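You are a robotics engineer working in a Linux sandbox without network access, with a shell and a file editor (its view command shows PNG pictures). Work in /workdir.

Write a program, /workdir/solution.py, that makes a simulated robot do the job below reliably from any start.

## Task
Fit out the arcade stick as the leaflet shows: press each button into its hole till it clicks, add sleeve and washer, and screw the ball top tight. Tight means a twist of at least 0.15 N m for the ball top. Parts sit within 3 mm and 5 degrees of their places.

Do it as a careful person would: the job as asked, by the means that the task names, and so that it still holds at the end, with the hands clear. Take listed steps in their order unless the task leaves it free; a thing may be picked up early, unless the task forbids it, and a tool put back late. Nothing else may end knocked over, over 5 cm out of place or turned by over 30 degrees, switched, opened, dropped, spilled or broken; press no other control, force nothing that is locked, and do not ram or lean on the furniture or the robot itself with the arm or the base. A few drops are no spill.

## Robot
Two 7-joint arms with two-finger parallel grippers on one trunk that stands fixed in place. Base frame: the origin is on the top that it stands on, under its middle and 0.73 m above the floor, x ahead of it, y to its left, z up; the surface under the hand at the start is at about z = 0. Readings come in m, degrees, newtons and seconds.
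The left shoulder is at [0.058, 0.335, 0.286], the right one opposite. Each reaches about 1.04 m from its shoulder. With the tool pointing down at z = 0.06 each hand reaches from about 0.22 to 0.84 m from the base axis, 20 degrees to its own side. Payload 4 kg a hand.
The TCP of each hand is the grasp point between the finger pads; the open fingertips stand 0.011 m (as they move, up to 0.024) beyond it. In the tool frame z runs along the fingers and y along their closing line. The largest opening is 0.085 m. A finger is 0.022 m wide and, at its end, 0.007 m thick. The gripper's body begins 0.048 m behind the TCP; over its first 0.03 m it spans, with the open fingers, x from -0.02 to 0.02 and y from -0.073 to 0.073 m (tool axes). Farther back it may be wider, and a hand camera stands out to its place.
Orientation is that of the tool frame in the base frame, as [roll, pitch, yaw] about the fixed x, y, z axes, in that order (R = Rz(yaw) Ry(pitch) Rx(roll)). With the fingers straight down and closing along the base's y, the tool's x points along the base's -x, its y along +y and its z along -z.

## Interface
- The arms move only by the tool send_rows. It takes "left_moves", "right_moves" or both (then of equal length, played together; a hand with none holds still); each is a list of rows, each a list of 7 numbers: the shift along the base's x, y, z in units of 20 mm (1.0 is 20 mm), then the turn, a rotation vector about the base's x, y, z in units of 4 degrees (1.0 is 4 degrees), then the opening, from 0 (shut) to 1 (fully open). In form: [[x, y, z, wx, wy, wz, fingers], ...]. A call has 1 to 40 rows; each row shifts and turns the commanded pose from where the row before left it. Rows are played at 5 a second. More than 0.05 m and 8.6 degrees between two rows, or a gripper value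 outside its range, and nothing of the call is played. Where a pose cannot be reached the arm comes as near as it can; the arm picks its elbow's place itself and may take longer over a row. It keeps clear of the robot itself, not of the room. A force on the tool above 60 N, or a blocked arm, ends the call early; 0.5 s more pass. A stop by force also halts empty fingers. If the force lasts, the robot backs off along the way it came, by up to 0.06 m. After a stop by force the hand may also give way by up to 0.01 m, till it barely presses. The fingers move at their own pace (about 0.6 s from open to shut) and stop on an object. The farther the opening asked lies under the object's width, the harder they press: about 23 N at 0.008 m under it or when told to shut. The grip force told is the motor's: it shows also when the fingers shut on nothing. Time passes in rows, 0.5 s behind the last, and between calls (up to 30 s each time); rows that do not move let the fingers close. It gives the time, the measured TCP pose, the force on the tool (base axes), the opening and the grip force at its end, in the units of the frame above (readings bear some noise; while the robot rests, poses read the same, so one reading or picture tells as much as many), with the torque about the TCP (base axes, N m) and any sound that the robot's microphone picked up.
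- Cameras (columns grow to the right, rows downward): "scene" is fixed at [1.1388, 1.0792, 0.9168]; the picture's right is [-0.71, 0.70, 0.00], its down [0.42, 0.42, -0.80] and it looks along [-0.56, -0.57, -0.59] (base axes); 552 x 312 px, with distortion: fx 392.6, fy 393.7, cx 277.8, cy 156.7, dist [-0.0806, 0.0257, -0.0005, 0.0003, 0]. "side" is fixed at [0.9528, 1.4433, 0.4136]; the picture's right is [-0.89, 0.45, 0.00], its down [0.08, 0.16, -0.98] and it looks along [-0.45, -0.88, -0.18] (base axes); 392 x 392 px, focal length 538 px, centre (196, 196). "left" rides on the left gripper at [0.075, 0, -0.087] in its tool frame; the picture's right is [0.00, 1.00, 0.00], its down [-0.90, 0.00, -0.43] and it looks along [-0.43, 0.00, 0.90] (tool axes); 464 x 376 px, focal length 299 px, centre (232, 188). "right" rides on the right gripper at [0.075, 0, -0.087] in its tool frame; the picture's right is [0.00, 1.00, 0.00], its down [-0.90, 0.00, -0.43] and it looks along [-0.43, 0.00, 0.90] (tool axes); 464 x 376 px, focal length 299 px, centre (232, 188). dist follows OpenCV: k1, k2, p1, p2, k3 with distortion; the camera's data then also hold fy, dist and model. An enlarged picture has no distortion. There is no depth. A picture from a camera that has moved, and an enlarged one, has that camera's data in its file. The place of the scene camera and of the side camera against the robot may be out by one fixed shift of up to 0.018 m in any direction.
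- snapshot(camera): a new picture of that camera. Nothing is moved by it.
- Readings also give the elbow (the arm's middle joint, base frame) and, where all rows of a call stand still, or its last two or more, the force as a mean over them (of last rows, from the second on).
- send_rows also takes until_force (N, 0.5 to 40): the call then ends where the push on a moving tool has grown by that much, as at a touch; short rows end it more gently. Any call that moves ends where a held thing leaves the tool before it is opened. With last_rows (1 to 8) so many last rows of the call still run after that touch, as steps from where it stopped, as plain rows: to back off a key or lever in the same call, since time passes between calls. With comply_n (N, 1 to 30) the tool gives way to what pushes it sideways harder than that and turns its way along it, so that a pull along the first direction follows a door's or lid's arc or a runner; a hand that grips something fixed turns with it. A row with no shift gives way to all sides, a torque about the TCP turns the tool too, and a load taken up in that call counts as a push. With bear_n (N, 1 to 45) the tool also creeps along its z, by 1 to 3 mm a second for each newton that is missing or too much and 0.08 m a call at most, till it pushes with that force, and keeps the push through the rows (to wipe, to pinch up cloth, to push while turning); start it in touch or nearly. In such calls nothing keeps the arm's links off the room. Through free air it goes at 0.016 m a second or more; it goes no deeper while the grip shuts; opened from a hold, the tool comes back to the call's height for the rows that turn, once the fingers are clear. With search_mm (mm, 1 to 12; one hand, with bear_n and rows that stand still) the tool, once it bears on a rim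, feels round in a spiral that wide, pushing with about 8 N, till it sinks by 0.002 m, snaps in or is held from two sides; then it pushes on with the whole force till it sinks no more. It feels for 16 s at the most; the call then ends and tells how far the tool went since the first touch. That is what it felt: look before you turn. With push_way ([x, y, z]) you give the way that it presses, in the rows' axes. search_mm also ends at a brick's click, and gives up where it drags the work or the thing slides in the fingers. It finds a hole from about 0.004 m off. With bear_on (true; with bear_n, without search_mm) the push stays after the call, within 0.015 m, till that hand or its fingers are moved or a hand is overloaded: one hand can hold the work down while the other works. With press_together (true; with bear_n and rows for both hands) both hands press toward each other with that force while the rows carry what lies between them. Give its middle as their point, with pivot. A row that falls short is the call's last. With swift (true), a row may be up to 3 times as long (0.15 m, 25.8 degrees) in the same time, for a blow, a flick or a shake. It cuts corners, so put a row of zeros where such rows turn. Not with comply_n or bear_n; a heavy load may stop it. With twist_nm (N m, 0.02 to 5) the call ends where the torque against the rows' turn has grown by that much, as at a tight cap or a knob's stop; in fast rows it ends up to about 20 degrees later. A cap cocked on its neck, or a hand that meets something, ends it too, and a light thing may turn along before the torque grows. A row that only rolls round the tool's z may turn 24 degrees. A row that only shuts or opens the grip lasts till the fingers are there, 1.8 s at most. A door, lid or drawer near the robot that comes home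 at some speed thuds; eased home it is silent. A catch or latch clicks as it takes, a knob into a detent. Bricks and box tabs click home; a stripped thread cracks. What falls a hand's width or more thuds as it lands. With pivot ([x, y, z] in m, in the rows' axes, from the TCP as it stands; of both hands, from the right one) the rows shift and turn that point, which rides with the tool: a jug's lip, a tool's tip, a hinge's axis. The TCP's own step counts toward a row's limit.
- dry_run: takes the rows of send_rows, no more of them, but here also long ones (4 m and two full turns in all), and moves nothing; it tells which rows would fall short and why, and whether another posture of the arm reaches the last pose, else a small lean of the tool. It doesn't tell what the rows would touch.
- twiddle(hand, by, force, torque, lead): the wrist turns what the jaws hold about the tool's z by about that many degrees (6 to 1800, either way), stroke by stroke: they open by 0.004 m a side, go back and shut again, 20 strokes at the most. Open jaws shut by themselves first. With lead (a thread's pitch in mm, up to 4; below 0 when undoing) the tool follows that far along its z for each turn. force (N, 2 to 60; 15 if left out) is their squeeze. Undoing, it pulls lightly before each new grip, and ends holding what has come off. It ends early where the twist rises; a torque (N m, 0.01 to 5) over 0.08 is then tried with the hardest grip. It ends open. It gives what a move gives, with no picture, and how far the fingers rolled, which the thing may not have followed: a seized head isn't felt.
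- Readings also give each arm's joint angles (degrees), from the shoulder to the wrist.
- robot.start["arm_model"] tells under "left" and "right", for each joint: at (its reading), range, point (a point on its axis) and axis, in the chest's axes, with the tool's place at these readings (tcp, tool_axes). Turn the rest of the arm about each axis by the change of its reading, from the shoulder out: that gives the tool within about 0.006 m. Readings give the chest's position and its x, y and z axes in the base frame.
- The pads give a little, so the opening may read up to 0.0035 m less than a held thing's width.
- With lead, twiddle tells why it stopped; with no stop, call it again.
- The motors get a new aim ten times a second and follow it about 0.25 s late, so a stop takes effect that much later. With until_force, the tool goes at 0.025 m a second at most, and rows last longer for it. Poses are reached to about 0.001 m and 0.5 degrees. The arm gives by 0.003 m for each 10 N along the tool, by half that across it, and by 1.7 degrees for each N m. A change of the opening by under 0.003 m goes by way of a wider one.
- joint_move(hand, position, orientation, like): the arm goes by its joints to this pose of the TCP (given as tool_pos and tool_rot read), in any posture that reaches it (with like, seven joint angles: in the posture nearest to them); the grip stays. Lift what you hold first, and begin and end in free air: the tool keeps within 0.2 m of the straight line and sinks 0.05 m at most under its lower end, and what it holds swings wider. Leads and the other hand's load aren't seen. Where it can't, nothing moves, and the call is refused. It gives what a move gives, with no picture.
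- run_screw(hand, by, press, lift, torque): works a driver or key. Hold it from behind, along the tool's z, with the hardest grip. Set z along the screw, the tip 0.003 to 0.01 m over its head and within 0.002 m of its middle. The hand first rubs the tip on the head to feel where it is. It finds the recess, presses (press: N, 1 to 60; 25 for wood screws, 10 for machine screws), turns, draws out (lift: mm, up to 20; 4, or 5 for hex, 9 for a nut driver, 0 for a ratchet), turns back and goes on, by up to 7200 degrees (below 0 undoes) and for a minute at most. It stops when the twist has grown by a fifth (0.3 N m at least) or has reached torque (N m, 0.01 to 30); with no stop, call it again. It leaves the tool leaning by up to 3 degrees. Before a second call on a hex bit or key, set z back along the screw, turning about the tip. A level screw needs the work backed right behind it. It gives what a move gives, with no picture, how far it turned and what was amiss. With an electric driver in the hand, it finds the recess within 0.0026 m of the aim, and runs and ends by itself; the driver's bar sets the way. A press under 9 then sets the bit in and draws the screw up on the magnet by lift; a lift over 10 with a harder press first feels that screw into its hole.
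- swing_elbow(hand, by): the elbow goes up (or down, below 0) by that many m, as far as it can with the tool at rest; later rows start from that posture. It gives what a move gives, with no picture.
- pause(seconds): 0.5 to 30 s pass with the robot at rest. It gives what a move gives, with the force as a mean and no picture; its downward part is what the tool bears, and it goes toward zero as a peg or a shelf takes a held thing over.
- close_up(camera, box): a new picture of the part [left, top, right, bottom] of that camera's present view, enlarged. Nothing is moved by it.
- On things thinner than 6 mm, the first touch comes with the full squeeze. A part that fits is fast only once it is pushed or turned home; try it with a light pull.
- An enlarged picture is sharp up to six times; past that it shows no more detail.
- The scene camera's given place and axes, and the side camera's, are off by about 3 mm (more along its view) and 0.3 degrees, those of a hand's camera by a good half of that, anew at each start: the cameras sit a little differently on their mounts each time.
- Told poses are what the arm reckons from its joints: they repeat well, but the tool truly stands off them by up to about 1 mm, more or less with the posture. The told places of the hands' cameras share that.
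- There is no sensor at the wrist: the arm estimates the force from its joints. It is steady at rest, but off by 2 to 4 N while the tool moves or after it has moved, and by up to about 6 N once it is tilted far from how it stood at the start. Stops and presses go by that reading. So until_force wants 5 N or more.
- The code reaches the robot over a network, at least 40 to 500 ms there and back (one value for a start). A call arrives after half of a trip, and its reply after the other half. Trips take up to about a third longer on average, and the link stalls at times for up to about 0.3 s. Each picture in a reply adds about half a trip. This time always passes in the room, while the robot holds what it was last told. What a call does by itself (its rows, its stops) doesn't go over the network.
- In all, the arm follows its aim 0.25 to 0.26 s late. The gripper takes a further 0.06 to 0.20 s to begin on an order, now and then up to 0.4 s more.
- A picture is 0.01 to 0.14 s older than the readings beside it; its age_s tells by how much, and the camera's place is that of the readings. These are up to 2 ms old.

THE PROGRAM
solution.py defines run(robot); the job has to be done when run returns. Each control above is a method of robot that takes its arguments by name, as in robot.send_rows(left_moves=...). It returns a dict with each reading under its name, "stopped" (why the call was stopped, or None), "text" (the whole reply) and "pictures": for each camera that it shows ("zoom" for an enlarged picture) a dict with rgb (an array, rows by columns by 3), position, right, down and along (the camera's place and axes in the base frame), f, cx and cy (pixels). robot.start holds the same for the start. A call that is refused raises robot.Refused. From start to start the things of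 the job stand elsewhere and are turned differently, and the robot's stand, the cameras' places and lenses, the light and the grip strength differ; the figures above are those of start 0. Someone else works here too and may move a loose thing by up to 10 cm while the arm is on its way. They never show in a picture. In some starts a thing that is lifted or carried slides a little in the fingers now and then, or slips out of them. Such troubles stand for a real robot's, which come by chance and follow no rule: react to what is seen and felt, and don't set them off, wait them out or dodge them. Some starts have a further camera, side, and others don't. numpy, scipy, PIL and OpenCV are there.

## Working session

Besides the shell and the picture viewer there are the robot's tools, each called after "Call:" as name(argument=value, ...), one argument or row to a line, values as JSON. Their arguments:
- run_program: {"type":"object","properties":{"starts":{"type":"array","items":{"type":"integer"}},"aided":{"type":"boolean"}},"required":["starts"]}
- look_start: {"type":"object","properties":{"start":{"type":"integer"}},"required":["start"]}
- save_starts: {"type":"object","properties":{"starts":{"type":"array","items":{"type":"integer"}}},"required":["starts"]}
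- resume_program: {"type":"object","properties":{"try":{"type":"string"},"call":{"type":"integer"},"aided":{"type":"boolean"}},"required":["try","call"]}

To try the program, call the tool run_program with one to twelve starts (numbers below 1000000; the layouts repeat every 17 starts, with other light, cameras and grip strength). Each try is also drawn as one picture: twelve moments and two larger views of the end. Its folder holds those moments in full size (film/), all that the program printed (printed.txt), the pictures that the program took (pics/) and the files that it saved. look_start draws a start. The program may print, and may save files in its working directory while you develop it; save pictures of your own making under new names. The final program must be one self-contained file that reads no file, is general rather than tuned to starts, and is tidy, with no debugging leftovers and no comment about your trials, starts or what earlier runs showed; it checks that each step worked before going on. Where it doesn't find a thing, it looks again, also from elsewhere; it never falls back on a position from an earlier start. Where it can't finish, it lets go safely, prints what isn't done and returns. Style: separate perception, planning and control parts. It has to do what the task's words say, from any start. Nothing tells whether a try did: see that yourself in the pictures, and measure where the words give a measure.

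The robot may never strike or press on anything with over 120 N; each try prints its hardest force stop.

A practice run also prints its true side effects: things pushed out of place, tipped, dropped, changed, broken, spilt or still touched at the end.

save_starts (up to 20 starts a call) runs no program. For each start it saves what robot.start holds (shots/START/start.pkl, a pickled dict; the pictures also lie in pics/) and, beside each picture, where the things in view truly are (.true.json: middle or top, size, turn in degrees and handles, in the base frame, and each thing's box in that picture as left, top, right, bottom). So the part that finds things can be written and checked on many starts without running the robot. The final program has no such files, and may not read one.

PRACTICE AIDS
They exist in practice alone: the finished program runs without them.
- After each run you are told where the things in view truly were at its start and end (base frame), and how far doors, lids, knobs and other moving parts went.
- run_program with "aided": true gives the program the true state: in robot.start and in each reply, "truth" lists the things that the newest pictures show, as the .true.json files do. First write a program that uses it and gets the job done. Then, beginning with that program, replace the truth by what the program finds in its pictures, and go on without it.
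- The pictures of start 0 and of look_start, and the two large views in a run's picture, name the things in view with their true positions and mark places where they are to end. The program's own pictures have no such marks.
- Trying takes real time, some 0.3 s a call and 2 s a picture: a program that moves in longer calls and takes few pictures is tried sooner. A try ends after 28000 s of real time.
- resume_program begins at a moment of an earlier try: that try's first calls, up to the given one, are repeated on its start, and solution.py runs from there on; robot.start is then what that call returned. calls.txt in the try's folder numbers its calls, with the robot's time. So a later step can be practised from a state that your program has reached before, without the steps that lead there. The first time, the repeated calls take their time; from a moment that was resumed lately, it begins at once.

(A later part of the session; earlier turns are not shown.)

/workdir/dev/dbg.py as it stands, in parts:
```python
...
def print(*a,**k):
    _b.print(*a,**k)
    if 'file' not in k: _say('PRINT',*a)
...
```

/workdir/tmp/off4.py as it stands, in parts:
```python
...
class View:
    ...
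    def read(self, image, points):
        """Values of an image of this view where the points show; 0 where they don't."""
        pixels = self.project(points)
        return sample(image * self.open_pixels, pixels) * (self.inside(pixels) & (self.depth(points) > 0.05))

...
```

```bash
cd /workdir && cat src/50_lookout.py; cat dev/exp_washer.py; cat dev/hooks.py; cat dev/dbg.py
```

```text
# ======================================================================================
# The job
# ======================================================================================

# Where the camera is aimed in a search, in the leaflet's frame: before the leaflet first, then all round.
NEAR_AIMS = ((-0.15, -0.16), (0.1, -0.14), (0.33, -0.14), (0.33, -0.36), (0.1, -0.36), (-0.15, -0.38))
FAR_AIMS = ((-0.4, -0.4), (-0.42, -0.12), (0.38, 0.04), (0.56, -0.14), (0.56, -0.4), (0.33, -0.58), (0.05, -0.58))


class Lookout:
    """Moves the cameras about and keeps the world up to date with what they show."""

    def __init__(self, robot, rig):
        self.robot, self.rig, self.world = robot, rig, rig.world
        self.case_is_fresh = False
        self.vain_searches = 0      # in a row

    def look_at(self, target, distances, slant=0, earlier=(), side=None, switch=True):
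        """Aims the working arm's camera at a point; tells whether it could."""
        rig = self.rig

        def plan(arm, obstacles):
            spheres = np.concatenate([arm.spheres, hand_spheres(FULL_GAP)])
            return plan_views(obstacles, arm.q, target, distances, spheres, slant, earlier, side)

        reaches = rig.choose(plan, [target], switch and rig.working.held is None)
        if not reaches:
            return False
        try:
            rig.reach(rig.working, reaches)
        except Slipped:
            raise
        except Setback:
            return False
        return True

    def tour(self, first=()):
        """Aims the camera at one place after another, and yields at each with empty fingers out of its way."""
        offset = self.rig.rng.uniform(-0.05, 0.05, 2) * (self.vain_searches > 0)
        near, far = ([self.world.leaflet.to_world([*(aim + offset), 0.02]) for aim in aims]
                     for aims in (NEAR_AIMS, FAR_AIMS))
        for targets, distances, slant in ((first, (0.34, 0.4, 0.46), 0), (near + far, (0.38, 0.44, 0.32), 0),
                                          (list(first) + near, (0.3, 0.36, 0.42), 35)):
            for target in targets:
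                if self.look_at(target, distances, slant):
                    arm = self.rig.working
                    if arm.held is None and arm.gap < FULL_GAP - 0.005:
                        arm.set_gap(FULL_GAP)
                    yield arm

    def locate_leaflet(self):
        rig, pictures = self.rig, self.robot.start["pictures"]
        views = [View(pictures["scene"])]
        views += [View(pictures[arm.name], tool=arm.pose, gap=arm.gap) for arm in (rig.working, rig.idle)]
        self.world.leaflet = find_leaflet(views)
        shoulder = rig.working.chain.shoulder
        for azimuth in (-20, -60, 20):
            if self.world.leaflet is None:
                p = shoulder * [1, 1, 0] + 0.3 * direction(azimuth, 90) + 0.34 * UP
                rig.travel(rig.working, [r.hover for r in rank_reaches(
                    rig.obstacles(rig.working), rig.working.q, p[None], tool_axes([azimuth], [25]), np.zeros(3),
                    rig.working.spheres)])
                views[0] = View(self.robot.snapshot(camera="scene")["pictures"]["scene"])
                views.append(rig.working.snapshot())
                self.world.leaflet = find_leaflet(views)
        if self.world.leaflet is None:
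            raise Setback("the leaflet was not found")

    def measure_leaflet(self):
        """Betters the leaflet's frame by a look from close by, since the scene camera's place is not well known."""
        world = self.world
        if self.look_at(world.leaflet.to_world(0.25 * LEAFLET_TOP), (0.42, 0.48, 0.36), 25):
            world.leaflet = refine_leaflet(self.rig.working.snapshot(), world.leaflet)

    def locate_case(self):
        world = self.world
        for arm in self.tour([world.case.p] if world.case else []):
            case = find_case(arm.snapshot(), arm.mount)
            if case is not None:
                world.case = case
                world.table += list(case.to_world(np.c_[CASE_HALF * [[1, 1], [1, -1], [-1, 1], [-1, -1]],
                                                        np.zeros(4)])[:, :2])
                return
        raise Setback("the case was not found")

    def calibrate(self):
        """Measures how the working arm's camera sits on its mount, from three looks at the printed rings."""
        arm, world, views = self.rig.working, self.world, []
        for slant in (10, 30, 30):
            if self.look_at(world.case.p, (0.26, 0.32, 0.4), slant, views, switch=False):
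                views.append(arm.snapshot())
        if len(views) < 2:
            return False
        case, mount, share = fit_case(views, world.case, np.zeros(6), CALIBRATING, world.parts,
                                      (7, 5, 4, 3, 2, 1, 0.6, 0.6))
        if share > 0.45:
            world.case, arm.mount = case, mount
        return share > 0.45

    def track_case(self):
        """Measures the case anew; tells whether that went without finding it moved and without moving the hand.

        Where the rings don't show from here it looks from above, and relies on that look the next time.
        """
        arm, world, before = self.rig.working, self.world, self.world.case
        view = arm.snapshot()
        case, _, share = fit_case([view], before, arm.mount, TRACKING, world.parts + ([arm.load] if arm.held else []))
        if share < 0.5:
            case = find_case(view, arm.mount)
        if case is None and self.case_is_fresh:
            return True
        if case is None:
            self.locate_case()
            self.case_is_fresh = True
            return False
        world.case = case
        return length(case.to_world(RINGS * [1, 1, 0]) - before.to_world(RINGS * [1, 1, 0])).max() < 0.006

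    def is_known(self, view, spot):
        pixel = view.project(spot)
        return any(part_distance(view.on_plane(pixel, part.middle), part) < 0.006 for part in self.world.parts)

    def is_doubted(self, view, spot):
        """Whether it has twice come to nothing to go for what shows at a spot."""
        pixel = view.project(spot)
        return sum(length(view.on_plane(pixel, point) - point) < 0.02 for point in self.world.doubts) > 1

    def is_backdrop(self, view, spot):
        """Whether what shows at a spot is print on the leaflet or lies by the wall."""
        leaflet = self.world.leaflet
        hit = view.on_plane(view.project(spot), leaflet.p, leaflet.R @ np.cross([1, 0, 0], LEAFLET_TOP))
        u, _, height = leaflet.to_local(hit)
        return (view.depth(hit) > 0 and abs(u) < LEAFLET_HALF_WIDTH + 0.005 and 0.001 < height < LEAFLET_TOP[2]
                or leaflet.to_local(spot)[1] > 0.2)

    def add_part(self, part):
        """Takes a part into the world, unless its place is taken; one that all but stands on end does so."""
        world = self.world
        normal = world.case.R[:, 2] if world.over_case(part.centre) else UP
        if not 4 < angle_between(part.axis, normal) < 176:
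            part = part.turned_to(normal * np.sign(part.axis[2]))
        if part.shape is WASHER:
            part = replace(part, centre=part.centre + max(world.floor_under(part) - part.centre[2] + 0.001, 0) * UP)
        if any(part_distance(part.middle, other) < 0.002 for other in world.parts):
            return None
        world.loose.append(part)
        world.table.append(part.centre[:2])
        return part

    def scan(self, near=None, fallen=False):
        """Takes a picture, and a close-up of each blob that may be a missing part or lies near a point.

        Only parts that may have fallen are looked for on the case.
        """
        arm, world = self.rig.working, self.world
        view = arm.snapshot()
        if near is None:
            cloth, bare, level = map_table(view)
            world.cloth.add(cloth & (world.leaflet.to_local(TABLE)[..., 1] < 0.1), bare)
            world.level += list(TABLE[::5, ::5][level[::5, ::5], :2])
        for kind, spots in dict(spot_parts(view, 0.02), washer=spot_washers(view, world)).items():
            tries = 4 if kind in HUES else 3 if near is None else 1
            for spot in spots:
                if near is None:
                    wanted = world.missing(kind) > 0 and not self.is_doubted(view, spot)
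                else:
                    wanted = length((spot - near)[:2]) < 0.075
                top = view.on_plane(view.project(spot), world.case.p + 0.01 * UP)
                floor = MAT_THICKNESS / 2
                if world.over_case(top, 0.004):
                    spot, floor, wanted = top, top[2] - 0.01, wanted and fallen
                if wanted and tries and not self.is_backdrop(view, spot) and not self.is_known(view, spot):
                    tries -= 1
                    part = identify_part(arm.close_up(spot, 0.04), kind, spot, floor, fallen=fallen)
                    if part is not None and max(floor - 0.032, -0.009) < part.lowest < floor + 0.06:
                        self.add_part(part)

    def search(self, kinds, first=(), fallen=False):
        """Looks round till no part of these kinds is missing."""
        for _ in self.tour(first):
            self.scan(fallen=fallen)
            if all(self.world.missing(kind) <= 0 for kind in kinds):
                self.vain_searches = 0
                return
        self.vain_searches += 1

    def confirm(self, part):
        """A fresh close look at a loose part. Gives the part as it lies now, or forgets it and gives None."""
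        view = self.rig.working.close_up(part.middle, 0.036)
        if self.world.over_case(part.centre):
            view.hidden_below = self.world.floor_under(part) - 0.002
        seen = identify_part(view, part.kind, part.middle, self.world.floor_under(part), part)
        self.world.loose.remove(part)
        if seen is None:
            return None
        if seen.shape is BALL:
            seen = Part(seen.kind, seen.centre, part.axis, seen.score)
        elif seen.shape is SLEEVE and 45 < seen.tilt < 135 and seen.axis @ part.axis < 0:
            seen = seen.flipped()
        seen = self.add_part(seen)
        return seen if seen and seen.kind == part.kind else None

    def inspect_ball(self, ball):
        """Looks for the ball's hole from all sides; if none shows, it is taken to lie as was thought."""
        views = []
        while len(views) < 4 and self.look_at(ball.centre, (0.24, 0.3, 0.36), 52, views):
            views.append(self.rig.working.close_up(ball.centre, 0.034))
            seen = match_part(views[-1], [ball], 0.012)
            axis = find_hole(views[-1], seen) if seen else None
            if axis is not None:
                return self.world.replace(ball, Part(ball.kind, seen.centre, axis, seen.score))
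        return ball

    def inspect_sleeve(self, sleeve):
        """Looks at both ends of a lying sleeve to tell which of them is its chamfered top."""
        ways, votes = [sleeve, sleeve.flipped()], np.zeros(2)
        for side in (sleeve.axis, -sleeve.axis):
            if self.look_at(sleeve.middle, (0.2, 0.26, 0.32), 52, side=side):
                view = self.rig.working.close_up(sleeve.middle, 0.034)
                seen = [match_part(view, [way], 0.01) for way in ways]
                votes += [part.evidence() if part else 0 for part in seen]
                ways = [new or old for new, old in zip(seen, ways)]
        return self.world.replace(sleeve, ways[votes.argmax()])

    def check_grip(self):
        """Measures anew how the held part sits in the fingers; tells whether it was seen."""
        arm = self.rig.working
        seen = match_held(arm.close_up(arm.load.middle, 0.03), arm.held)
        if seen is None or abs(seen.centre[1]) > 0.003 or abs(seen.axis[1]) > 0.2:
            return False
        arm.held = Part(seen.kind, seen.centre, arm.held.axis) if seen.shape is BALL else seen
        return True

    def check_place(self, step):
        """The part of a step as it sits at its place, or None if it is not seen there.

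        A picture tells little about distance, so the part may be shifted a bit along the line of sight toward its axis.
        """
        world, home = self.world, self.world.home(step)
        view = self.rig.working.close_up(home.centre + 0.004 * UP, 0.036)
        view.hidden_below = world.home(step, 0.0).centre[2] - 0.0003
        heights = np.linspace(step[2], FITTINGS[home.shape].entry, 6)
        guesses = [world.home(step, h) for h in heights] + [home.flipped()] * (home.shape is SLEEVE)
        seen = match_part(view, guesses, 0.004, 0.38)
        if seen is None:
            return None
        seen = seen.flipped() if seen.tilt > 90 else seen
        sight = unit(seen.centre - view.eye)
        across, off = (sight @ home.frame.R)[:2], home.frame.to_local(seen.centre)[:2]
        shift = np.clip(-(across @ off) / (across @ across + 0.03), -0.004, 0.004)
        return Part(seen.kind, seen.centre + shift * sight, seen.axis, seen.score)


# dev experiment: gripping a washer that lies flat
def _exp(robot):
    job=Job(robot); w=job.world; t=true_world(robot.start['truth'])
    w.case,w.leaflet,w.loose=t.case,t.leaflet,t.loose
    for p in w.loose: w.table.append(p.centre[:2])
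    rig,look=job.rig,job.lookout; step=STEPS[10]
    rig.park(rig.idle,[w.leaflet.to_world([u,v,0]) for u,v in NEAR_AIMS])
    look.calibrate()
    part,grasp,_=job.approach(w.loose_ones('washer')[0],step); job.pick(part,grasp); arm=job.arm; arm.held=None
    g=np.array([w.leaflet.to_world([u,v,0]) for u in np.arange(-0.3,0.31,0.02) for v in np.arange(-0.27,-0.07,0.02)])
    room=rig.obstacles(arm).things(g+0.02*UP); room=np.minimum(room,length((g-part.centre)[:,:2])-0.02)
    mat=g[np.argmax(np.minimum(room,0.07)-0.1*abs(length((g-arm.chain.shoulder)[:,:2])-0.42))]+0.007*UP
    variants=[(0.001,0,None),(0.001,0.031,0.0015),(0.001,0.033,None),(-0.001,0.031,0.0015),(0.001,0,0.0025),(-0.001,0,None),(0.001,0.034,None)]
    def go(goal,step=0.012,extra=[]):
        arm._send(arm._rows(arm.aim,goal,step)+extra+arm._still(1)); arm.aim=goal
        if arm.reading['stopped']: arm.aim=arm.pose; return False
        return True
    def washer():
        tr=[x for x in true_parts(SPY.truth) if x[0]=='washer']; return tr and tr[0]
    holding=True
    places=[('panel',w.case.to_world([0.05,-0.068,0.001]),w.case.R[:,2]),('mat',mat,UP)]
    if int(robot.start['right_tool_pos'][0]*1e4)%2: places.reverse()
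    for name,spot,n in places:
        if not holding: break
        gs=plan_flat_grasps(rig.obstacles(arm),arm.q,Part('washer',spot,n),job.noise); rig.reach(arm,[x.reach for x in gs]); R=arm.aim.R
        for lift,ask,relax in variants+variants[1:2]*2:
            if SPY.n>215: return
            if holding:
                h=Pose(spot+0.07*n,R); go(arm.corrected(h)); arm.feel(arm.aim.shifted(-0.043*n),7.0); arm.feel(arm.aim.shifted(-0.012*n),5.0,step=0.0015); arm.set_gap(0.049); go(h)
            v=arm.close_up(spot,0.05); tr=washer()
            if not tr: print('gone'); return
            if abs((tr[1]-spot)@n)>0.003 or 5<tr[3]<175 or length(tr[1]-spot)>0.04: print('odd',tr); return
            spot=tr[1]-n*((tr[1]-spot)@n)
            h=arm.corrected(Pose(spot+0.07*n,R))
            if arm.gap<0.048: arm.set_gap(0.049)
            go(h.shifted(-0.044*n)); touched=arm.feel(h.shifted(-0.056*n),6.0,step=0.001); z0=arm.pose.p.copy()
            go(arm.aim.shifted(lift*n))
            arm.set_gap(ask); r=arm.reading; a=(arm.gap,r['left_gripper_force'],r['left_ft_force'],((arm.pose.p-z0)*1000).round(1))
            if relax and arm.gap>0.033: arm.set_gap(arm.gap-relax)
            t0=arm.reading['t']; o=arm.opening
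            ok=arm.gap>0.033 and go(h.shifted(-0.03*n),0.006,([[0.4,0,0,0,0,0.8,o]]*3+[[-0.4,0,0,0,0,-0.8,o]]*3)*5)
            if ok: arm.reading=SPY.pause(seconds=6); ok=go(h)
            r=arm.reading; dt=r['t']-t0
            if not ok: arm.set_gap(0.049); go(h)
            arm.close_up(spot+0.02*UP,0.05); tr=washer()
            holding=bool(tr) and tr[1][2]>spot[2]+0.02
            print('RES',name,lift,ask,relax,'OK' if holding else 'FAIL','after %.1f'%dt,'closed',a,'then',r['left_finger_gap'],r['left_gripper_force'],holding and (arm.pose.to_local(tr[1])*1000).round(1),tr and tr[3],'' if touched else 'NO TOUCH')
            if not holding and arm.gap<0.045: arm.set_gap(0.049)
            count=locals().get('count',0)+1
            if holding and (lift,ask,relax)==variants[-1]: break
            if holding and count>len(variants) and name==places[0][0]: break
def run(robot):
    global SPY
    SPY=Spy(robot)
    try: _exp(SPY)
    except Setback as e: print('setback',e)
    finally: SPY.dump(); _b.print('calls',SPY.n,'t',SPY.last['t'])
# ---------------------------------------------------------------- dev hooks
import pickle, time as _time
np.set_printoptions(precision=4, suppress=True, linewidth=200)
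NAMES = {'small start button':'start','shaft sleeve':'sleeve','dust washer':'washer','ball top':'ball'}
def true_parts(truth):
    out=[]
    for t in truth:
        k = NAMES.get(t['name'], t['name'].split()[0] if 'push button' in t['name'] else None)
        if k: out.append((k,np.array(t['centre']),t['yaw'],t['tilt']))
    return out
def true_world(truth):
    w=World()
    for t in truth:
        if t['name']=='arcade stick case': w.case=Pose(np.r_[t['centre'][:2],PANEL_HEIGHT],turn([0,0,np.radians(t['yaw'])]))
        if t['name']=='project mat':
            R=turn([0,0,np.radians(t['yaw'])]); w.leaflet=Pose(np.r_[t['centre'][:2],0]+R@[0,0.176,0],R)
        if 't-shirt' in t['name']: w.shirt=np.array(t['corners'])[:,:2]
    if w.leaflet is None:
        t=[t for t in truth if t['name']=='dust washer'][0]; R=turn([0,0,np.radians(t['yaw'])])
        w.leaflet=Pose(np.r_[t['centre'][:2],0]+R@[-0.118,0.176-0.08,0],R)
    for k,c,yaw,tilt in true_parts(truth):
        s=SHAPES[k]; a=direction(yaw,tilt); w.loose.append(Part(k,c-a*(s.top+s.bottom)/2,a))
    return w
class Spy:
    def __init__(s,robot):
        s.r=robot; s.start=robot.start; s.Refused=robot.Refused; s.log=[]; s.n=0; s.last=robot.start; s.npic=0; s.t0=_time.time()
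        s.f=open('calls.log','w'); s.truth=robot.start.get('truth')
    def __getattr__(s,name):
        def call(**kw):
            s.n+=1; t=_time.time()
            try: r=getattr(s.r,name)(**kw)
            except s.Refused as e:
                print(s.n,name,'REFUSED',e,{k:(np.round(v,3).tolist() if k!='hand' and 'moves' not in k and k!='camera' else '') for k,v in kw.items()},file=s.f,flush=True); raise
            if 'left_tool_pos' in r: s.last=r
            if r.get('truth'): s.truth=r['truth']
            h=kw.get('hand') or ('left' if 'left_moves' in kw else 'right' if 'right_moves' in kw else kw.get('camera'))
            txt=' / '.join(l for l in r['text'].split('\n') if not l.startswith(('t:','left_','right_','chest','left joints','right joints'))).replace('the force on the tool changed by as much as was asked; the commanded pose now lies on the row\'s line, as far along as the tool got','TOUCH')
            if 'left_tool_pos' in r and h in('left','right'):
                print(s.n,name,h[0],'t',r['t'],r[h+'_tool_pos'],r[h+'_tool_rot'],'F',r[h+'_ft_force'],'gap',r[h+'_finger_gap'],'q',[round(x) for x in r[h+'_joint angles']],{k:v for k,v in kw.items() if k in('until_force','search_mm','by')} or '',txt,file=s.f,flush=True)
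            else: print(s.n,name,h,txt[:200] if name=='dry_run' else '',file=s.f,flush=True)
            for c,p in r.get('pictures',{}).items():
                cv2.imwrite(f'p{s.n:03d}.png',np.asarray(p['rgb'])[:,:,::-1])
                s.log.append(dict(n=s.n,cam=h,zoom=c=='zoom',pic={k:v for k,v in p.items() if k!='rgb'},reading={k:v for k,v in s.last.items() if k not in('pictures','truth','text','arm_model')},truth=s.truth,note=dict(NOTE)))
            return r
        return call
    def dump(s):
        pickle.dump(dict(start={k:v for k,v in s.start.items()},pics=s.log),open('log.pkl','wb'))
NOTE={}
# ---------------------------------------------------------------- dev tracing
import builtins as _b
def _say(*a): _b.print('   #',*a,file=SPY.f,flush=True)
def _fmt(p): return p and f"{p.kind} {(p.centre*1000).round(1)} ax {p.axis.round(3)} tilt {p.tilt:.1f} sc {p.score:.2f}"
def _overlay(view,parts):
    im=np.ascontiguousarray(np.clip(255*(view.rgb[:,:,::-1]/max(np.percentile(view.rgb,99),120))**0.8,0,255).astype(np.uint8))
    for p in parts:
        if p is None: continue
        for u,v in view.project(outline(p,view,0.0012)[0]): cv2.circle(im,(int(u*16),int(v*16)),12,(0,255,255) if p.kind!='yellow' else (255,0,0),-1,cv2.LINE_AA,4)
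    cv2.imwrite(f'o{SPY.n:03d}.jpg',im)
def _truth(p):
    if p is None or not SPY.truth: return ''
    t=[t for t in true_parts(SPY.truth) if t[0]==p.kind]
    if not t: return ''
    t=min(t,key=lambda t:length(t[1]-p.middle)); return f"| err {((p.middle-t[1])*1000).round(1)} true tilt {t[3]}"
def _wrap(name,after):
    f=globals()[name]
    def g(*a,**k):
        t=_time.process_time(); r=f(*a,**k); after(r,a,_time.process_time()-t); return r
    globals()[name]=g
_wrap('identify_part',lambda r,a,t:(_say('identify',a[1],(a[2]*1000).round(),'->',_fmt(r),_truth(r)),_overlay(a[0],[r])))
_wrap('match_held',lambda r,a,t:(_say('held',_fmt(a[1]),'->',_fmt(r),_truth(r and r.out_of_frame(a[0].tool))),_overlay(a[0],[r and r.out_of_frame(a[0].tool)])))
_wrap('find_hole',lambda r,a,t:(_say('hole',r),_overlay(a[0],[a[1]])))
_wrap('fit_case',lambda r,a,t:_say('case',(r[0].p*1000).round(1),np.degrees(rotvec_of(r[0].R)).round(2),'moved',((r[0].p-a[1].p)*1000).round(1),'share %.2f'%r[2],*(('mount',(r[1][:3]*1000).round(2),np.degrees(r[1][3:]).round(2)) if len(a[0])>1 else ())))
_wrap('plan_pick',lambda r,a,t:_say('plan_pick',_fmt(a[2]),'lean<=',a[3],'->',r and ('cost %.1f clear %.1f'%(r[0].reach.cost,r[0].reach.clearance*1000),'lean',round(angle_between(r[0].held.axis,-UP)),'low',r[0].low),'cpu %.1f'%t))
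_wrap('plan_route',lambda r,a,t:(r is None or t>1) and _say('route',r and len(r),'cpu %.1f'%t))
def _method(cls,name,after=None):
    f=getattr(cls,name)
    def g(self,*a,**k):
        _say('>>',name,*[x if isinstance(x,tuple) else '' for x in a]); r=f(self,*a,**k)
        if after: after(self,r,a)
        return r
    setattr(cls,name,g)
for _n in('approach','pick','put_down','carry','leave_in_place','press','look_at_place','twist','screw','attempt','withdraw'): _method(Job,_n)
_method(Job,'insert',lambda s,r,a:_say('inserted',r,'height %.1f'%(1000*s.height())))
for _n in('search','calibrate','locate_case','inspect_ball','inspect_sleeve'): _method(Lookout,_n)
_mp=match_part
def _cp(self,step,f=Lookout.check_place):
    global match_part
    def m(view,*a):
        r=_mp(view,*a); _overlay(view,[r]); return r
    match_part=m
    try: r=f(self,step)
    finally: match_part=_mp
    _say('place',_fmt(r),'offset',r and (self.world.home(step).frame.to_local(r.centre)*1000).round(1),_truth(r)); return r
Lookout.check_place=_cp
def print(*a,**k):
    _b.print(*a,**k)
    if 'file' not in k: _say('PRINT',*a)
_run=run
def run(robot):
    global SPY
    SPY=Spy(robot)
    try: _run(SPY)
    finally:
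        SPY.dump(); _b.print('calls',SPY.n,'t',SPY.last['t'],'cpu',round(_time.process_time()))
_wrap('refine_leaflet',lambda r,a,t:_say('leaflet moved',(a[1].to_local(r.p)*1000).round(),np.degrees(rotvec_of(r.R@a[1].R.T))[2].round(1),'at',r.to_world(LEAFLET_TOP/2).round(3)))
```

```bash
cd /workdir && ls; ls -d tries/* runs/* 2>/dev/null | tail -30; cat dev/lg
```

```text
dev
pics
runs
shots
solution.py
src
src_bak_1020
src_bak_1030
start0
tmp
runs/014_start5
runs/015_start18
runs/015_start22
runs/015_start7
runs/016_start18
runs/016_start7
runs/017_start35
runs/017_start36
runs/017_start37
runs/017_start40
runs/017_start45
runs/017_start46
runs/018_start38
runs/018_start42
runs/018_start43
runs/018_start44
runs/018_start47
runs/018_start49
runs/018_start50
runs/018_start51
runs/019_start5
runs/019_start7
runs/019_start8
runs/019_start9
runs/020_start22
runs/020_start36
runs/020_start5
runs/020_start7
runs/020_start8
runs/020_start9
#!/bin/bash
# lg run pattern [before] [after] [occurrence]
f=/workdir/runs/$1/calls.log
n=$(grep -v "^[0-9]* \(snapshot\|close_up\)" $f | grep -n -- "$2" | sed -n "${5:-1}p" | cut -d: -f1)
python3 - "$f" $n ${3:-10} ${4:-10} <<'P'
import sys,re
f,n,b,a=sys.argv[1],*map(int,sys.argv[2:]); out=[]; last=''
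for l in open(f):
    l=l.rstrip()
    if re.match(r'\d+ (snapshot|close_up)',l): last=l.split()[0]; continue
    l=re.sub(r' q \[.*?\]','',l); l=re.sub(r' +',' ',l).replace('send_rows','rows').replace('joint_move','jm').replace("'until_force': ",'uf')
    out.append(((last+l) if re.match(r' # (ident|held|case|place|hole)',l) else l)[:230])
print('\n'.join(out[max(0,n-1-b):n+a]))
P
```

```bash
cd /workdir && dev/lg 020_start8 ">> pick" 8 14; for r in 017_start35 017_start36 017_start37 017_start40 017_start45 017_start46 020_start22 020_start36 020_start5 020_start7 020_start9 019_start5 019_start7 019_start8 019_start9; do echo == $r; python3 - $r <<'P'
import sys,re
L=open(f'/workdir/runs/{sys.argv[1]}/calls.log').read().split('\n')
last=None
for i,l in enumerate(L):
    if 'plan_pick' in l: last=l
    if '>> pick' in l and last and 'plan_pick washer' in last:
        print(last[:150])
        for x in L[i+1:i+9]:
            x=re.sub(r' q \[.*?\]','',x); print('   ',x[:190])
        break
P
done
```

```text
 # plan_pick washer [457. 111. 16.] ax [-0. -0. 1.] tilt 0.0 sc 0.00 lean<= 20 -> ('cost 1.7 clear 5.6', 'lean', 0, 'low', np.False_) cpu 0.3
10 jm l t 21.7 [0.4571, 0.11, 0.1308] [-179.8, -0.1, -60.0] F [1.0, 0.5, -0.7] gap 0.0851
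11 rows l t 22.9 [0.4575, 0.1108, 0.1304] [179.9, -0.1, -59.9] F [0.8, 0.3, -1.3] gap 0.0851
12 # identify washer [457. 111. 16.] -> washer [457. 112. 16.7] ax [ 0.007 -0.008 1. ] tilt 0.6 sc 0.76 | err [0. 1. 0.7] true tilt 0
14 # identify sleeve [443. 53. 20.] -> None
 # plan_pick washer [457. 112. 16.7] ax [0. 0. 1.] tilt 0.0 sc 0.76 lean<= 20 -> ('cost 1.4 clear 5.6', 'lean', 0, 'low', np.False_) cpu 0.3
15 jm l t 27.4 [0.4571, 0.1117, 0.1303] [179.9, -0.1, -59.9] F [0.4, -0.2, -0.8] gap 0.0851
16 rows l t 28.6 [0.457, 0.1116, 0.1302] [179.9, -0.1, -59.9] F [0.4, -0.4, -1.0] gap 0.0851
 # >> pick
17 rows l t 30.5 [0.457, 0.1116, 0.1302] [179.9, -0.1, -59.9] F [0.4, -0.2, -0.9] gap 0.0492
18 rows l t 35.2 [0.4569, 0.1121, 0.0392] [179.9, 0.0, -59.9] F [1.0, 0.8, 0.6] gap 0.0492 {uf7.0}
19 rows l t 36.8 [0.4573, 0.1123, 0.0366] [179.9, -0.1, -59.9] F [1.7, 1.2, 0.1] gap 0.0492 {uf6.0}
20 rows l t 38.5 [0.4471, 0.1056, 0.039] [178.9, 0.2, -60.7] F [-15.2, -6.5, 9.8] gap 0.0017
21 rows l t 40.8 [0.4468, 0.1055, 0.0393] [178.9, 0.2, -60.7] F [0.5, -0.3, 0.2] gap 0.0492
22 rows l t 43.5 [0.4567, 0.1117, 0.1309] [179.9, 0.2, -60.3] F [0.6, 0.4, -2.0] gap 0.0492
 # PRINT setback the fingers did not close on the part
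== 017_start35
   # plan_pick washer [444.2 252.9  15.5] ax [0. 0. 1.] tilt 0.0 sc 0.83 lean<= 20 -> ('cost 2.1 clear 5.6', 'lean', 10, 'low', np.False_) cpu 0.8
    480 send_rows l t 775.9 [0.4465, 0.2553, 0.1321] [-179.8, 10.1, 50.1] F [0.4, 0.4, -0.5] gap 0.0497  
    481 send_rows l t 780.4 [0.4463, 0.2555, 0.0369] [179.9, 10.0, 49.9] F [-0.5, -0.1, -0.3] gap 0.0497 {'until_force': 7.0} 
    482 send_rows l t 782.0 [0.4466, 0.2558, 0.0342] [179.9, 10.0, 50.0] F [-0.1, -0.1, 0.0] gap 0.0497 {'until_force': 6.0} 
    483 send_rows l t 783.5 [0.4466, 0.2557, 0.0341] [179.9, 10.0, 50.0] F [-0.2, -0.4, 0.0] gap 0.0369  
    484 send_rows l t 787.0 [0.4462, 0.255, 0.1318] [179.9, 10.0, 49.9] F [-0.3, 0.1, -2.7] gap 0.0369  
    485 close_up left 
       # held washer [-0.  -0.  19.1] ax [-0.174  0.    -0.985] tilt 170.0 sc 0.00 -> washer [-1.1 -1.3 17.7] ax [-0.153  0.099 -0.983] tilt 169.5 sc 0.87 | err [-1.4  0.7 -0.5] true tilt 6
       # >> carry ('washer', 0, 0.001)
== 017_start36
   # plan_pick washer [421.8 147.   15.7] ax [0. 0. 1.] tilt 0.0 sc 0.81 lean<= 20 -> ('cost 1.5 clear 5.6', 'lean', 0, 'low', np.False_) cpu 0.3
    447 send_rows l t 713.3 [0.4222, 0.1474, 0.1309] [180.0, -0.2, 19.8] F [-1.1, 0.0, -0.5] gap 0.0488  
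    448 send_rows l t 717.9 [0.4224, 0.147, 0.0377] [180.0, -0.1, 20.3] F [-1.0, 1.0, 0.1] gap 0.0488 {'until_force': 7.0} 
    449 send_rows l t 719.5 [0.4219, 0.1472, 0.0342] [-179.9, -0.1, 20.3] F [-1.0, 1.2, 0.4] gap 0.0488 {'until_force': 6.0} 
    450 send_rows l t 721.0 [0.422, 0.1472, 0.0346] [-179.7, 0.2, 20.2] F [-1.2, 0.8, 0.2] gap 0.0391  
    451 send_rows l t 724.6 [0.422, 0.1469, 0.1311] [-179.8, 0.1, 19.7] F [-0.8, -0.2, -1.6] gap 0.0391  
    452 close_up left 
       # held washer [ 0.   0.  19.1] ax [ 0.  0. -1.] tilt 180.0 sc 0.00 -> washer [-0.6 -0.7 18.6] ax [ 0.     0.024 -1.   ] tilt 178.6 sc 0.82 | err [-0.8  0.4 -0.5] true tilt 2
       # >> carry ('washer', 0, 0.001)
== 017_start37
== 017_start40
   # plan_pick washer [444.1  52.4  15.3] ax [0. 0. 1.] tilt 0.0 sc 0.79 lean<= 20 -> ('cost 1.3 clear 5.6', 'lean', 0, 'low', np.False_) cpu 0.3
    470 send_rows l t 676.1 [0.4439, 0.0526, 0.1308] [179.8, 0.0, 50.0] F [-0.4, -0.4, -2.2] gap 0.0493  
    471 send_rows l t 680.4 [0.4438, 0.0524, 0.0375] [-179.7, -0.2, 50.0] F [-1.2, 1.2, -0.4] gap 0.0493 {'until_force': 7.0} 
    472 send_rows l t 681.8 [0.4441, 0.0522, 0.0342] [-179.7, -0.2, 50.0] F [-0.9, -1.0, 0.2] gap 0.0493 {'until_force': 6.0} 
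    473 send_rows l t 683.3 [0.4441, 0.0523, 0.0341] [-179.7, -0.2, 50.0] F [-0.6, -0.7, 0.0] gap 0.0368  
    474 send_rows l t 686.7 [0.4439, 0.052, 0.1307] [-179.7, -0.2, 50.0] F [-0.9, -0.8, -1.2] gap 0.0368  
    475 close_up left 
       # held washer [ 0.   0.  19.1] ax [ 0.  0. -1.] tilt 180.0 sc 0.00 -> washer [-1.  -0.4 17.8] ax [ 0.018  0.076 -0.997] tilt 175.5 sc 0.79 | err [-1.1 -0.4 -1.1] true tilt 5
       # >> carry ('washer', 0, 0.001)
== 017_start45
   # plan_pick washer [446.1 -47.8  14.5] ax [0. 0. 1.] tilt 0.0 sc 0.71 lean<= 20 -> ('cost 2.1 clear 5.6', 'lean', 10, 'low', np.False_) cpu 0.8
    519 send_rows l t 847.9 [0.4432, -0.046, 0.1317] [179.8, 9.9, 150.1] F [0.2, 0.7, 2.1] gap 0.0491  
    520 send_rows l t 852.8 [0.443, -0.0467, 0.0361] [-180.0, 10.3, 149.7] F [1.5, 0.0, 0.5] gap 0.0491 {'until_force': 7.0} 
    521 send_rows l t 854.4 [0.4434, -0.0462, 0.0327] [-180.0, 10.3, 149.7] F [2.2, 1.6, 2.1] gap 0.0491 {'until_force': 6.0} 
    522 send_rows l t 856.4 [0.4433, -0.0462, 0.0326] [-180.0, 10.3, 149.7] F [1.3, 0.1, 2.2] gap 0.0382  
    523 send_rows l t 860.0 [0.4434, -0.0461, 0.1319] [179.9, 9.9, 149.7] F [0.5, 1.0, 0.8] gap 0.0382  
    524 close_up left 
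       # held washer [ 0.  -0.  19.1] ax [-0.174  0.    -0.985] tilt 170.0 sc 0.00 -> washer [-0.3  1.1 16.7] ax [-0.176 -0.102 -0.979] tilt 168.3 sc 0.80 | err [ 0.7  0.3 -0.5] true tilt 6
       # >> carry ('washer', 0, 0.001)
== 017_start46
   # plan_pick washer [446.   51.2  15.5] ax [0. 0. 1.] tilt 0.0 sc 0.78 lean<= 20 -> ('cost 1.9 clear 5.6', 'lean', 10, 'low', np.False_) cpu 0.8
    484 send_rows l t 759.7 [0.443, 0.0508, 0.1322] [-179.9, 9.9, -169.9] F [3.3, 1.3, 1.5] gap 0.0488  
    485 send_rows l t 764.2 [0.4428, 0.0509, 0.0369] [-179.9, 9.9, -169.9] F [1.8, 1.2, 1.8] gap 0.0488 {'until_force': 7.0} 
    486 send_rows l t 765.7 [0.4429, 0.0508, 0.0337] [-179.9, 9.9, -169.9] F [1.0, 0.7, 3.7] gap 0.0488 {'until_force': 6.0} 
    487 send_rows l t 767.2 [0.443, 0.0505, 0.0336] [179.9, 10.3, -170.0] F [0.7, 1.1, 2.6] gap 0.038  
    488 send_rows l t 770.7 [0.4428, 0.0506, 0.1317] [179.9, 9.8, -170.0] F [1.9, 0.1, -0.6] gap 0.038  
    489 close_up left 
       # held washer [-0.  -0.  19.1] ax [-0.174  0.    -0.985] tilt 170.0 sc 0.00 -> washer [-0.5  0.1 16.9] ax [-0.18   0.083 -0.98 ] tilt 168.6 sc 0.83 | err [ 1.1 -0.7  0.1] true tilt 4
       # >> carry ('washer', 0, 0.001)
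== 020_start22
   # plan_pick washer [457.  111.7  15.2] ax [0. 0. 1.] tilt 0.0 sc 0.81 lean<= 20 -> ('cost 1.4 clear 5.6', 'lean', 0, 'low', np.False_) cpu 0.3
    15 send_rows l t 29.5 [0.4569, 0.1108, 0.1306] [-179.9, -0.1, -99.8] F [0.9, 0.6, 0.7] gap 0.0491  
    16 send_rows l t 34.1 [0.4572, 0.1112, 0.0375] [-180.0, 0.0, -100.3] F [0.0, 1.3, -0.2] gap 0.0491 {'until_force': 7.0} 
    17 send_rows l t 35.8 [0.4573, 0.1113, 0.0342] [-180.0, -0.1, -100.3] F [0.0, 1.0, 0.0] gap 0.0491 {'until_force': 6.0} 
    18 send_rows l t 37.6 [0.4573, 0.1114, 0.0342] [-180.0, -0.1, -100.3] F [0.1, 1.1, 0.0] gap 0.0378  
    19 send_rows l t 41.2 [0.4569, 0.1103, 0.1306] [-179.9, 0.0, -99.8] F [-0.6, 0.5, -1.7] gap 0.0378  
    20 close_up left 
       # held washer [ 0.   0.  19.1] ax [ 0.  0. -1.] tilt 180.0 sc 0.00 -> washer [ 0.1  0.4 18.5] ax [ 0.003 -0.022 -1.   ] tilt 178.7 sc 0.84 | err [-0.5  0.2  0.1] true tilt 1
    21 joint_move l t 44.0 [0.5901, 0.3142, 0.1298] [-179.2, -1.7, -80.1] F [-0.5, -0.6, 0.9] gap 0.0378  
== 020_start36
   # plan_pick washer [421.4 147.2  15.4] ax [0. 0. 1.] tilt 0.0 sc 0.70 lean<= 20 -> ('cost 1.4 clear 5.6', 'lean', 0, 'low', np.False_) cpu 0.3
    19 send_rows l t 32.9 [0.421, 0.1473, 0.1305] [-179.8, 0.0, -130.1] F [-0.5, 0.5, 0.6] gap 0.0492  
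    20 send_rows l t 37.4 [0.4214, 0.147, 0.0377] [179.7, -0.2, -130.1] F [-1.0, 0.1, 0.7] gap 0.0492 {'until_force': 7.0} 
    21 send_rows l t 39.2 [0.4213, 0.1473, 0.0341] [179.7, -0.2, -130.1] F [-0.6, 0.2, 1.0] gap 0.0492 {'until_force': 6.0} 
    22 send_rows l t 40.7 [0.4215, 0.1474, 0.0343] [179.7, -0.2, -130.0] F [0.1, 0.8, 0.8] gap 0.0365  
    23 send_rows l t 44.4 [0.4209, 0.147, 0.1306] [179.7, -0.2, -130.0] F [-0.1, 0.0, -1.3] gap 0.0365  
    24 close_up left 
       # held washer [ 0.   0.  19.1] ax [ 0.  0. -1.] tilt 180.0 sc 0.00 -> washer [ 0.7  0.7 17.4] ax [ 0.012 -0.06  -0.998] tilt 176.5 sc 0.81 | err [-0.2  1.   0.2] true tilt 4
    25 joint_move l t 46.6 [0.4534, 0.225, 0.1291] [-179.8, 0.0, -130.0] F [-1.1, -0.5, 0.8] gap 0.0365  
== 020_start5
   # plan_pick washer [457.8 111.5  14.5] ax [0. 0. 1.] tilt 0.0 sc 0.75 lean<= 20 -> ('cost 1.3 clear 5.6', 'lean', 0, 'low', np.False_) cpu 0.3
    17 send_rows l t 27.8 [0.4581, 0.1115, 0.1307] [179.9, 0.1, -30.1] F [2.1, 0.5, 0.4] gap 0.0493  
    18 send_rows l t 32.2 [0.4577, 0.1119, 0.0353] [-179.8, -0.2, -29.6] F [1.9, 0.7, -0.2] gap 0.0493 {'until_force': 7.0} 
    19 send_rows l t 33.7 [0.4578, 0.1114, 0.0326] [-179.8, -0.2, -29.6] F [0.3, 0.4, 0.3] gap 0.0493 {'until_force': 6.0} 
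    20 send_rows l t 35.4 [0.4578, 0.1115, 0.0326] [-179.8, -0.2, -29.6] F [0.4, 0.5, 0.1] gap 0.0389  
    21 send_rows l t 38.8 [0.4583, 0.1112, 0.1302] [179.9, 0.0, -30.1] F [2.7, 1.1, -0.5] gap 0.0389  
    22 close_up left 
       # held washer [ 0.   0.  19.1] ax [ 0.  0. -1.] tilt 180.0 sc 0.00 -> washer [-0.5 -0.5 17.5] ax [ 0.008  0.054 -0.999] tilt 176.9 sc 0.83 | err [ 0.1  0.8 -1.3] true tilt 3
    23 joint_move l t 41.2 [0.5915, 0.314, 0.13] [179.2, -1.6, -20.1] F [1.2, -1.7, -0.3] gap 0.0389  
== 020_start7
   # plan_pick washer [422.9  75.1  14.5] ax [0. 0. 1.] tilt 0.0 sc 0.68 lean<= 20 -> ('cost 1.4 clear 5.6', 'lean', 0, 'low', np.False_) cpu 0.3
    17 send_rows l t 31.7 [0.4227, 0.0747, 0.1306] [180.0, 0.0, -130.0] F [-0.9, -0.3, 0.8] gap 0.0492  
    18 send_rows l t 36.3 [0.4228, 0.0747, 0.0374] [179.9, 0.0, -130.1] F [-1.0, -1.5, 0.8] gap 0.0492 {'until_force': 7.0} 
    19 send_rows l t 37.8 [0.4232, 0.0745, 0.0344] [179.9, 0.0, -130.1] F [-0.4, -0.4, -0.3] gap 0.0492 {'until_force': 6.0} 
    20 send_rows l t 39.6 [0.4233, 0.0745, 0.0346] [-180.0, 0.0, -130.1] F [-0.4, -1.3, -0.5] gap 0.0364  
    21 send_rows l t 43.1 [0.423, 0.075, 0.1322] [-180.0, 0.0, -130.1] F [-0.6, 0.2, -1.6] gap 0.0364  
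    22 close_up left 
       # held washer [ 0.   0.  19.1] ax [ 0.  0. -1.] tilt 180.0 sc 0.00 -> washer [-2.6 -0.7 17.9] ax [ 0.038  0.145 -0.989] tilt 171.4 sc 0.77 | err [ 1.2 -0.5 -0.7] true tilt 9
    23 joint_move l t 45.6 [0.3827, 0.1698, 0.1291] [-179.8, 0.0, -120.0] F [0.0, -0.9, 0.4] gap 0.0364  
== 020_start9
   # plan_pick washer [421.8  76.8  16. ] ax [0. 0. 1.] tilt 0.0 sc 0.76 lean<= 20 -> ('cost 1.4 clear 5.6', 'lean', 0, 'low', np.False_) cpu 0.3
    18 send_rows l t 29.2 [0.4221, 0.0767, 0.1307] [-179.9, 0.0, -80.0] F [-0.1, -0.9, 0.9] gap 0.0493  
    19 send_rows l t 33.9 [0.4221, 0.0771, 0.0374] [-179.9, 0.1, -80.0] F [-0.3, 0.5, 0.2] gap 0.0493 {'until_force': 7.0} 
    20 send_rows l t 35.3 [0.4219, 0.0772, 0.0343] [179.6, 0.0, -80.0] F [-0.3, -0.4, 0.7] gap 0.0493 {'until_force': 6.0} 
    21 send_rows l t 36.8 [0.4219, 0.0772, 0.0343] [179.7, 0.0, -80.0] F [-0.2, -0.1, 0.6] gap 0.0381  
    22 send_rows l t 40.1 [0.4223, 0.0772, 0.1304] [179.7, 0.0, -80.0] F [0.0, 0.1, -0.9] gap 0.0381  
    23 close_up left 
       # held washer [ 0.   0.  19.1] ax [ 0.  0. -1.] tilt 180.0 sc 0.00 -> washer [ 1.   0.4 18.2] ax [ 0.005 -0.028 -1.   ] tilt 178.4 sc 0.86 | err [0.  1.1 0.2] true tilt 2
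    24 joint_move l t 43.4 [0.4343, 0.3889, 0.1295] [180.0, 0.1, -60.0] F [0.7, -0.6, -0.2] gap 0.0381  
== 019_start5
   # plan_pick washer [457.9 111.6  15.1] ax [0. 0. 1.] tilt 0.0 sc 0.75 lean<= 20 -> ('cost 1.3 clear 5.6', 'lean', 0, 'low', np.False_) cpu 0.3
    17 send_rows l t 27.8 [0.4581, 0.1111, 0.131] [-179.9, 0.0, -30.0] F [2.5, 0.7, 1.2] gap 0.0493  
    18 send_rows l t 32.2 [0.4577, 0.1115, 0.0368] [180.0, 0.1, -30.0] F [1.8, 0.3, -0.3] gap 0.0493 {'until_force': 7.0} 
    19 send_rows l t 33.7 [0.4578, 0.1117, 0.0342] [-179.9, 0.1, -30.0] F [0.3, 0.2, 0.3] gap 0.0493 {'until_force': 6.0} 
    20 send_rows l t 35.2 [0.4577, 0.1117, 0.0342] [-179.9, 0.1, -30.0] F [0.7, 0.1, 0.5] gap 0.0389  
    21 send_rows l t 38.6 [0.4583, 0.1116, 0.1312] [-179.9, 0.0, -30.0] F [1.4, 0.4, -1.0] gap 0.0389  
    22 close_up left 
       # held washer [ 0.   0.  19.1] ax [ 0.  0. -1.] tilt 180.0 sc 0.00 -> washer [-0.6 -0.6 18.4] ax [ 0.005  0.065 -0.998] tilt 176.3 sc 0.81 | err [ 0.1  0.4 -1.2] true tilt 4
    23 send_rows l t 40.3 [0.4578, 0.1113, 0.1453] [-179.9, 0.1, -30.0] F [1.2, 1.0, -0.7] gap 0.0389  
== 019_start7
   # plan_pick washer [423.1  75.2  14.8] ax [0. 0. 1.] tilt 0.0 sc 0.69 lean<= 20 -> ('cost 1.4 clear 5.6', 'lean', 0, 'low', np.False_) cpu 0.3
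    17 send_rows l t 32.4 [0.4231, 0.0748, 0.1306] [179.9, 0.0, -129.9] F [-1.1, -0.3, 0.5] gap 0.0492  
    18 send_rows l t 36.9 [0.4227, 0.0753, 0.0373] [179.9, -0.1, -130.0] F [-1.2, -0.6, -0.3] gap 0.0492 {'until_force': 7.0} 
    19 send_rows l t 38.5 [0.4232, 0.0749, 0.0342] [179.9, 0.0, -129.9] F [-0.6, -1.0, 0.1] gap 0.0492 {'until_force': 6.0} 
    20 send_rows l t 40.2 [0.4231, 0.075, 0.0342] [179.9, 0.0, -130.4] F [-0.9, -1.1, -0.3] gap 0.0364  
    21 send_rows l t 43.8 [0.4234, 0.0751, 0.1307] [179.9, 0.0, -130.4] F [0.3, -0.2, -1.1] gap 0.0364  
    22 close_up left 
       # held washer [ 0.   0.  19.1] ax [ 0.  0. -1.] tilt 180.0 sc 0.00 -> washer [-2.1 -0.3 17.2] ax [ 0.033  0.084 -0.996] tilt 174.8 sc 0.78 | err [ 0.9 -0.5 -0.5] true tilt 5
    23 send_rows l t 45.6 [0.4228, 0.0749, 0.1439] [179.9, -0.1, -129.9] F [-0.4, -0.4, 0.3] gap 0.0364  
== 019_start8
   # plan_pick washer [457.2 112.   16.6] ax [0. 0. 1.] tilt 0.0 sc 0.76 lean<= 20 -> ('cost 1.4 clear 5.6', 'lean', 0, 'low', np.False_) cpu 0.3
    16 send_rows l t 29.8 [0.4568, 0.1117, 0.1309] [-179.8, 0.0, -59.8] F [0.7, 0.4, -1.3] gap 0.0492  
    17 send_rows l t 34.5 [0.4569, 0.1118, 0.0372] [179.7, 0.1, -60.3] F [0.8, 0.9, 0.1] gap 0.0492 {'until_force': 7.0} 
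    18 send_rows l t 36.1 [0.4573, 0.1116, 0.0346] [179.7, 0.0, -60.3] F [1.5, 0.6, 0.3] gap 0.0492 {'until_force': 6.0} 
    19 send_rows l t 37.8 [0.4573, 0.1117, 0.0346] [179.7, 0.0, -60.3] F [1.5, 0.8, 0.1] gap 0.0389  
    20 send_rows l t 41.3 [0.4573, 0.1119, 0.129] [179.8, -0.1, -59.9] F [-0.3, 0.2, -0.7] gap 0.0389  
    21 close_up left 
       # held washer [ 0.   0.  19.1] ax [ 0.  0. -1.] tilt 180.0 sc 0.00 -> washer [-0.3  0.1 18. ] ax [-0.003 -0.022 -1.   ] tilt 178.7 sc 0.77 | err [ 0.   1.1 -0. ] true tilt 1
    22 send_rows l t 43.4 [0.4574, 0.112, 0.144] [179.9, -0.1, -59.9] F [0.4, -0.1, -2.4] gap 0.0389  
== 019_start9
   # plan_pick washer [422.   76.4  15.5] ax [0. 0. 1.] tilt 0.0 sc 0.75 lean<= 20 -> ('cost 1.4 clear 5.6', 'lean', 0, 'low', np.False_) cpu 0.3
    18 send_rows l t 30.2 [0.4219, 0.0762, 0.1306] [179.9, 0.0, -80.0] F [-0.3, -1.0, 0.3] gap 0.0493  
    19 send_rows l t 34.6 [0.4217, 0.0762, 0.0373] [-179.7, 0.0, -80.0] F [-0.5, -0.5, 0.2] gap 0.0493 {'until_force': 7.0} 
    20 send_rows l t 36.1 [0.422, 0.0761, 0.0349] [-179.7, 0.0, -79.9] F [-0.3, -0.4, 0.3] gap 0.0493 {'until_force': 6.0} 
    21 send_rows l t 37.6 [0.4223, 0.0761, 0.0348] [-179.7, 0.0, -79.9] F [-0.2, -0.1, 0.5] gap 0.0381  
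    22 send_rows l t 40.9 [0.4218, 0.0766, 0.1302] [179.9, -0.1, -80.0] F [0.1, -0.2, -0.7] gap 0.0381  
    23 close_up left 
       # held washer [ 0.   0.  19.1] ax [ 0.  0. -1.] tilt 180.0 sc 0.00 -> washer [ 0.1  0.  19.2] ax [ 0.007 -0.002 -1.   ] tilt 179.6 sc 0.85 | err [-0.2  0.5 -0. ] true tilt 0
    24 send_rows l t 42.6 [0.4223, 0.0765, 0.1461] [180.0, -0.1, -80.0] F [-0.8, 0.5, -0.8] gap 0.0381  
```

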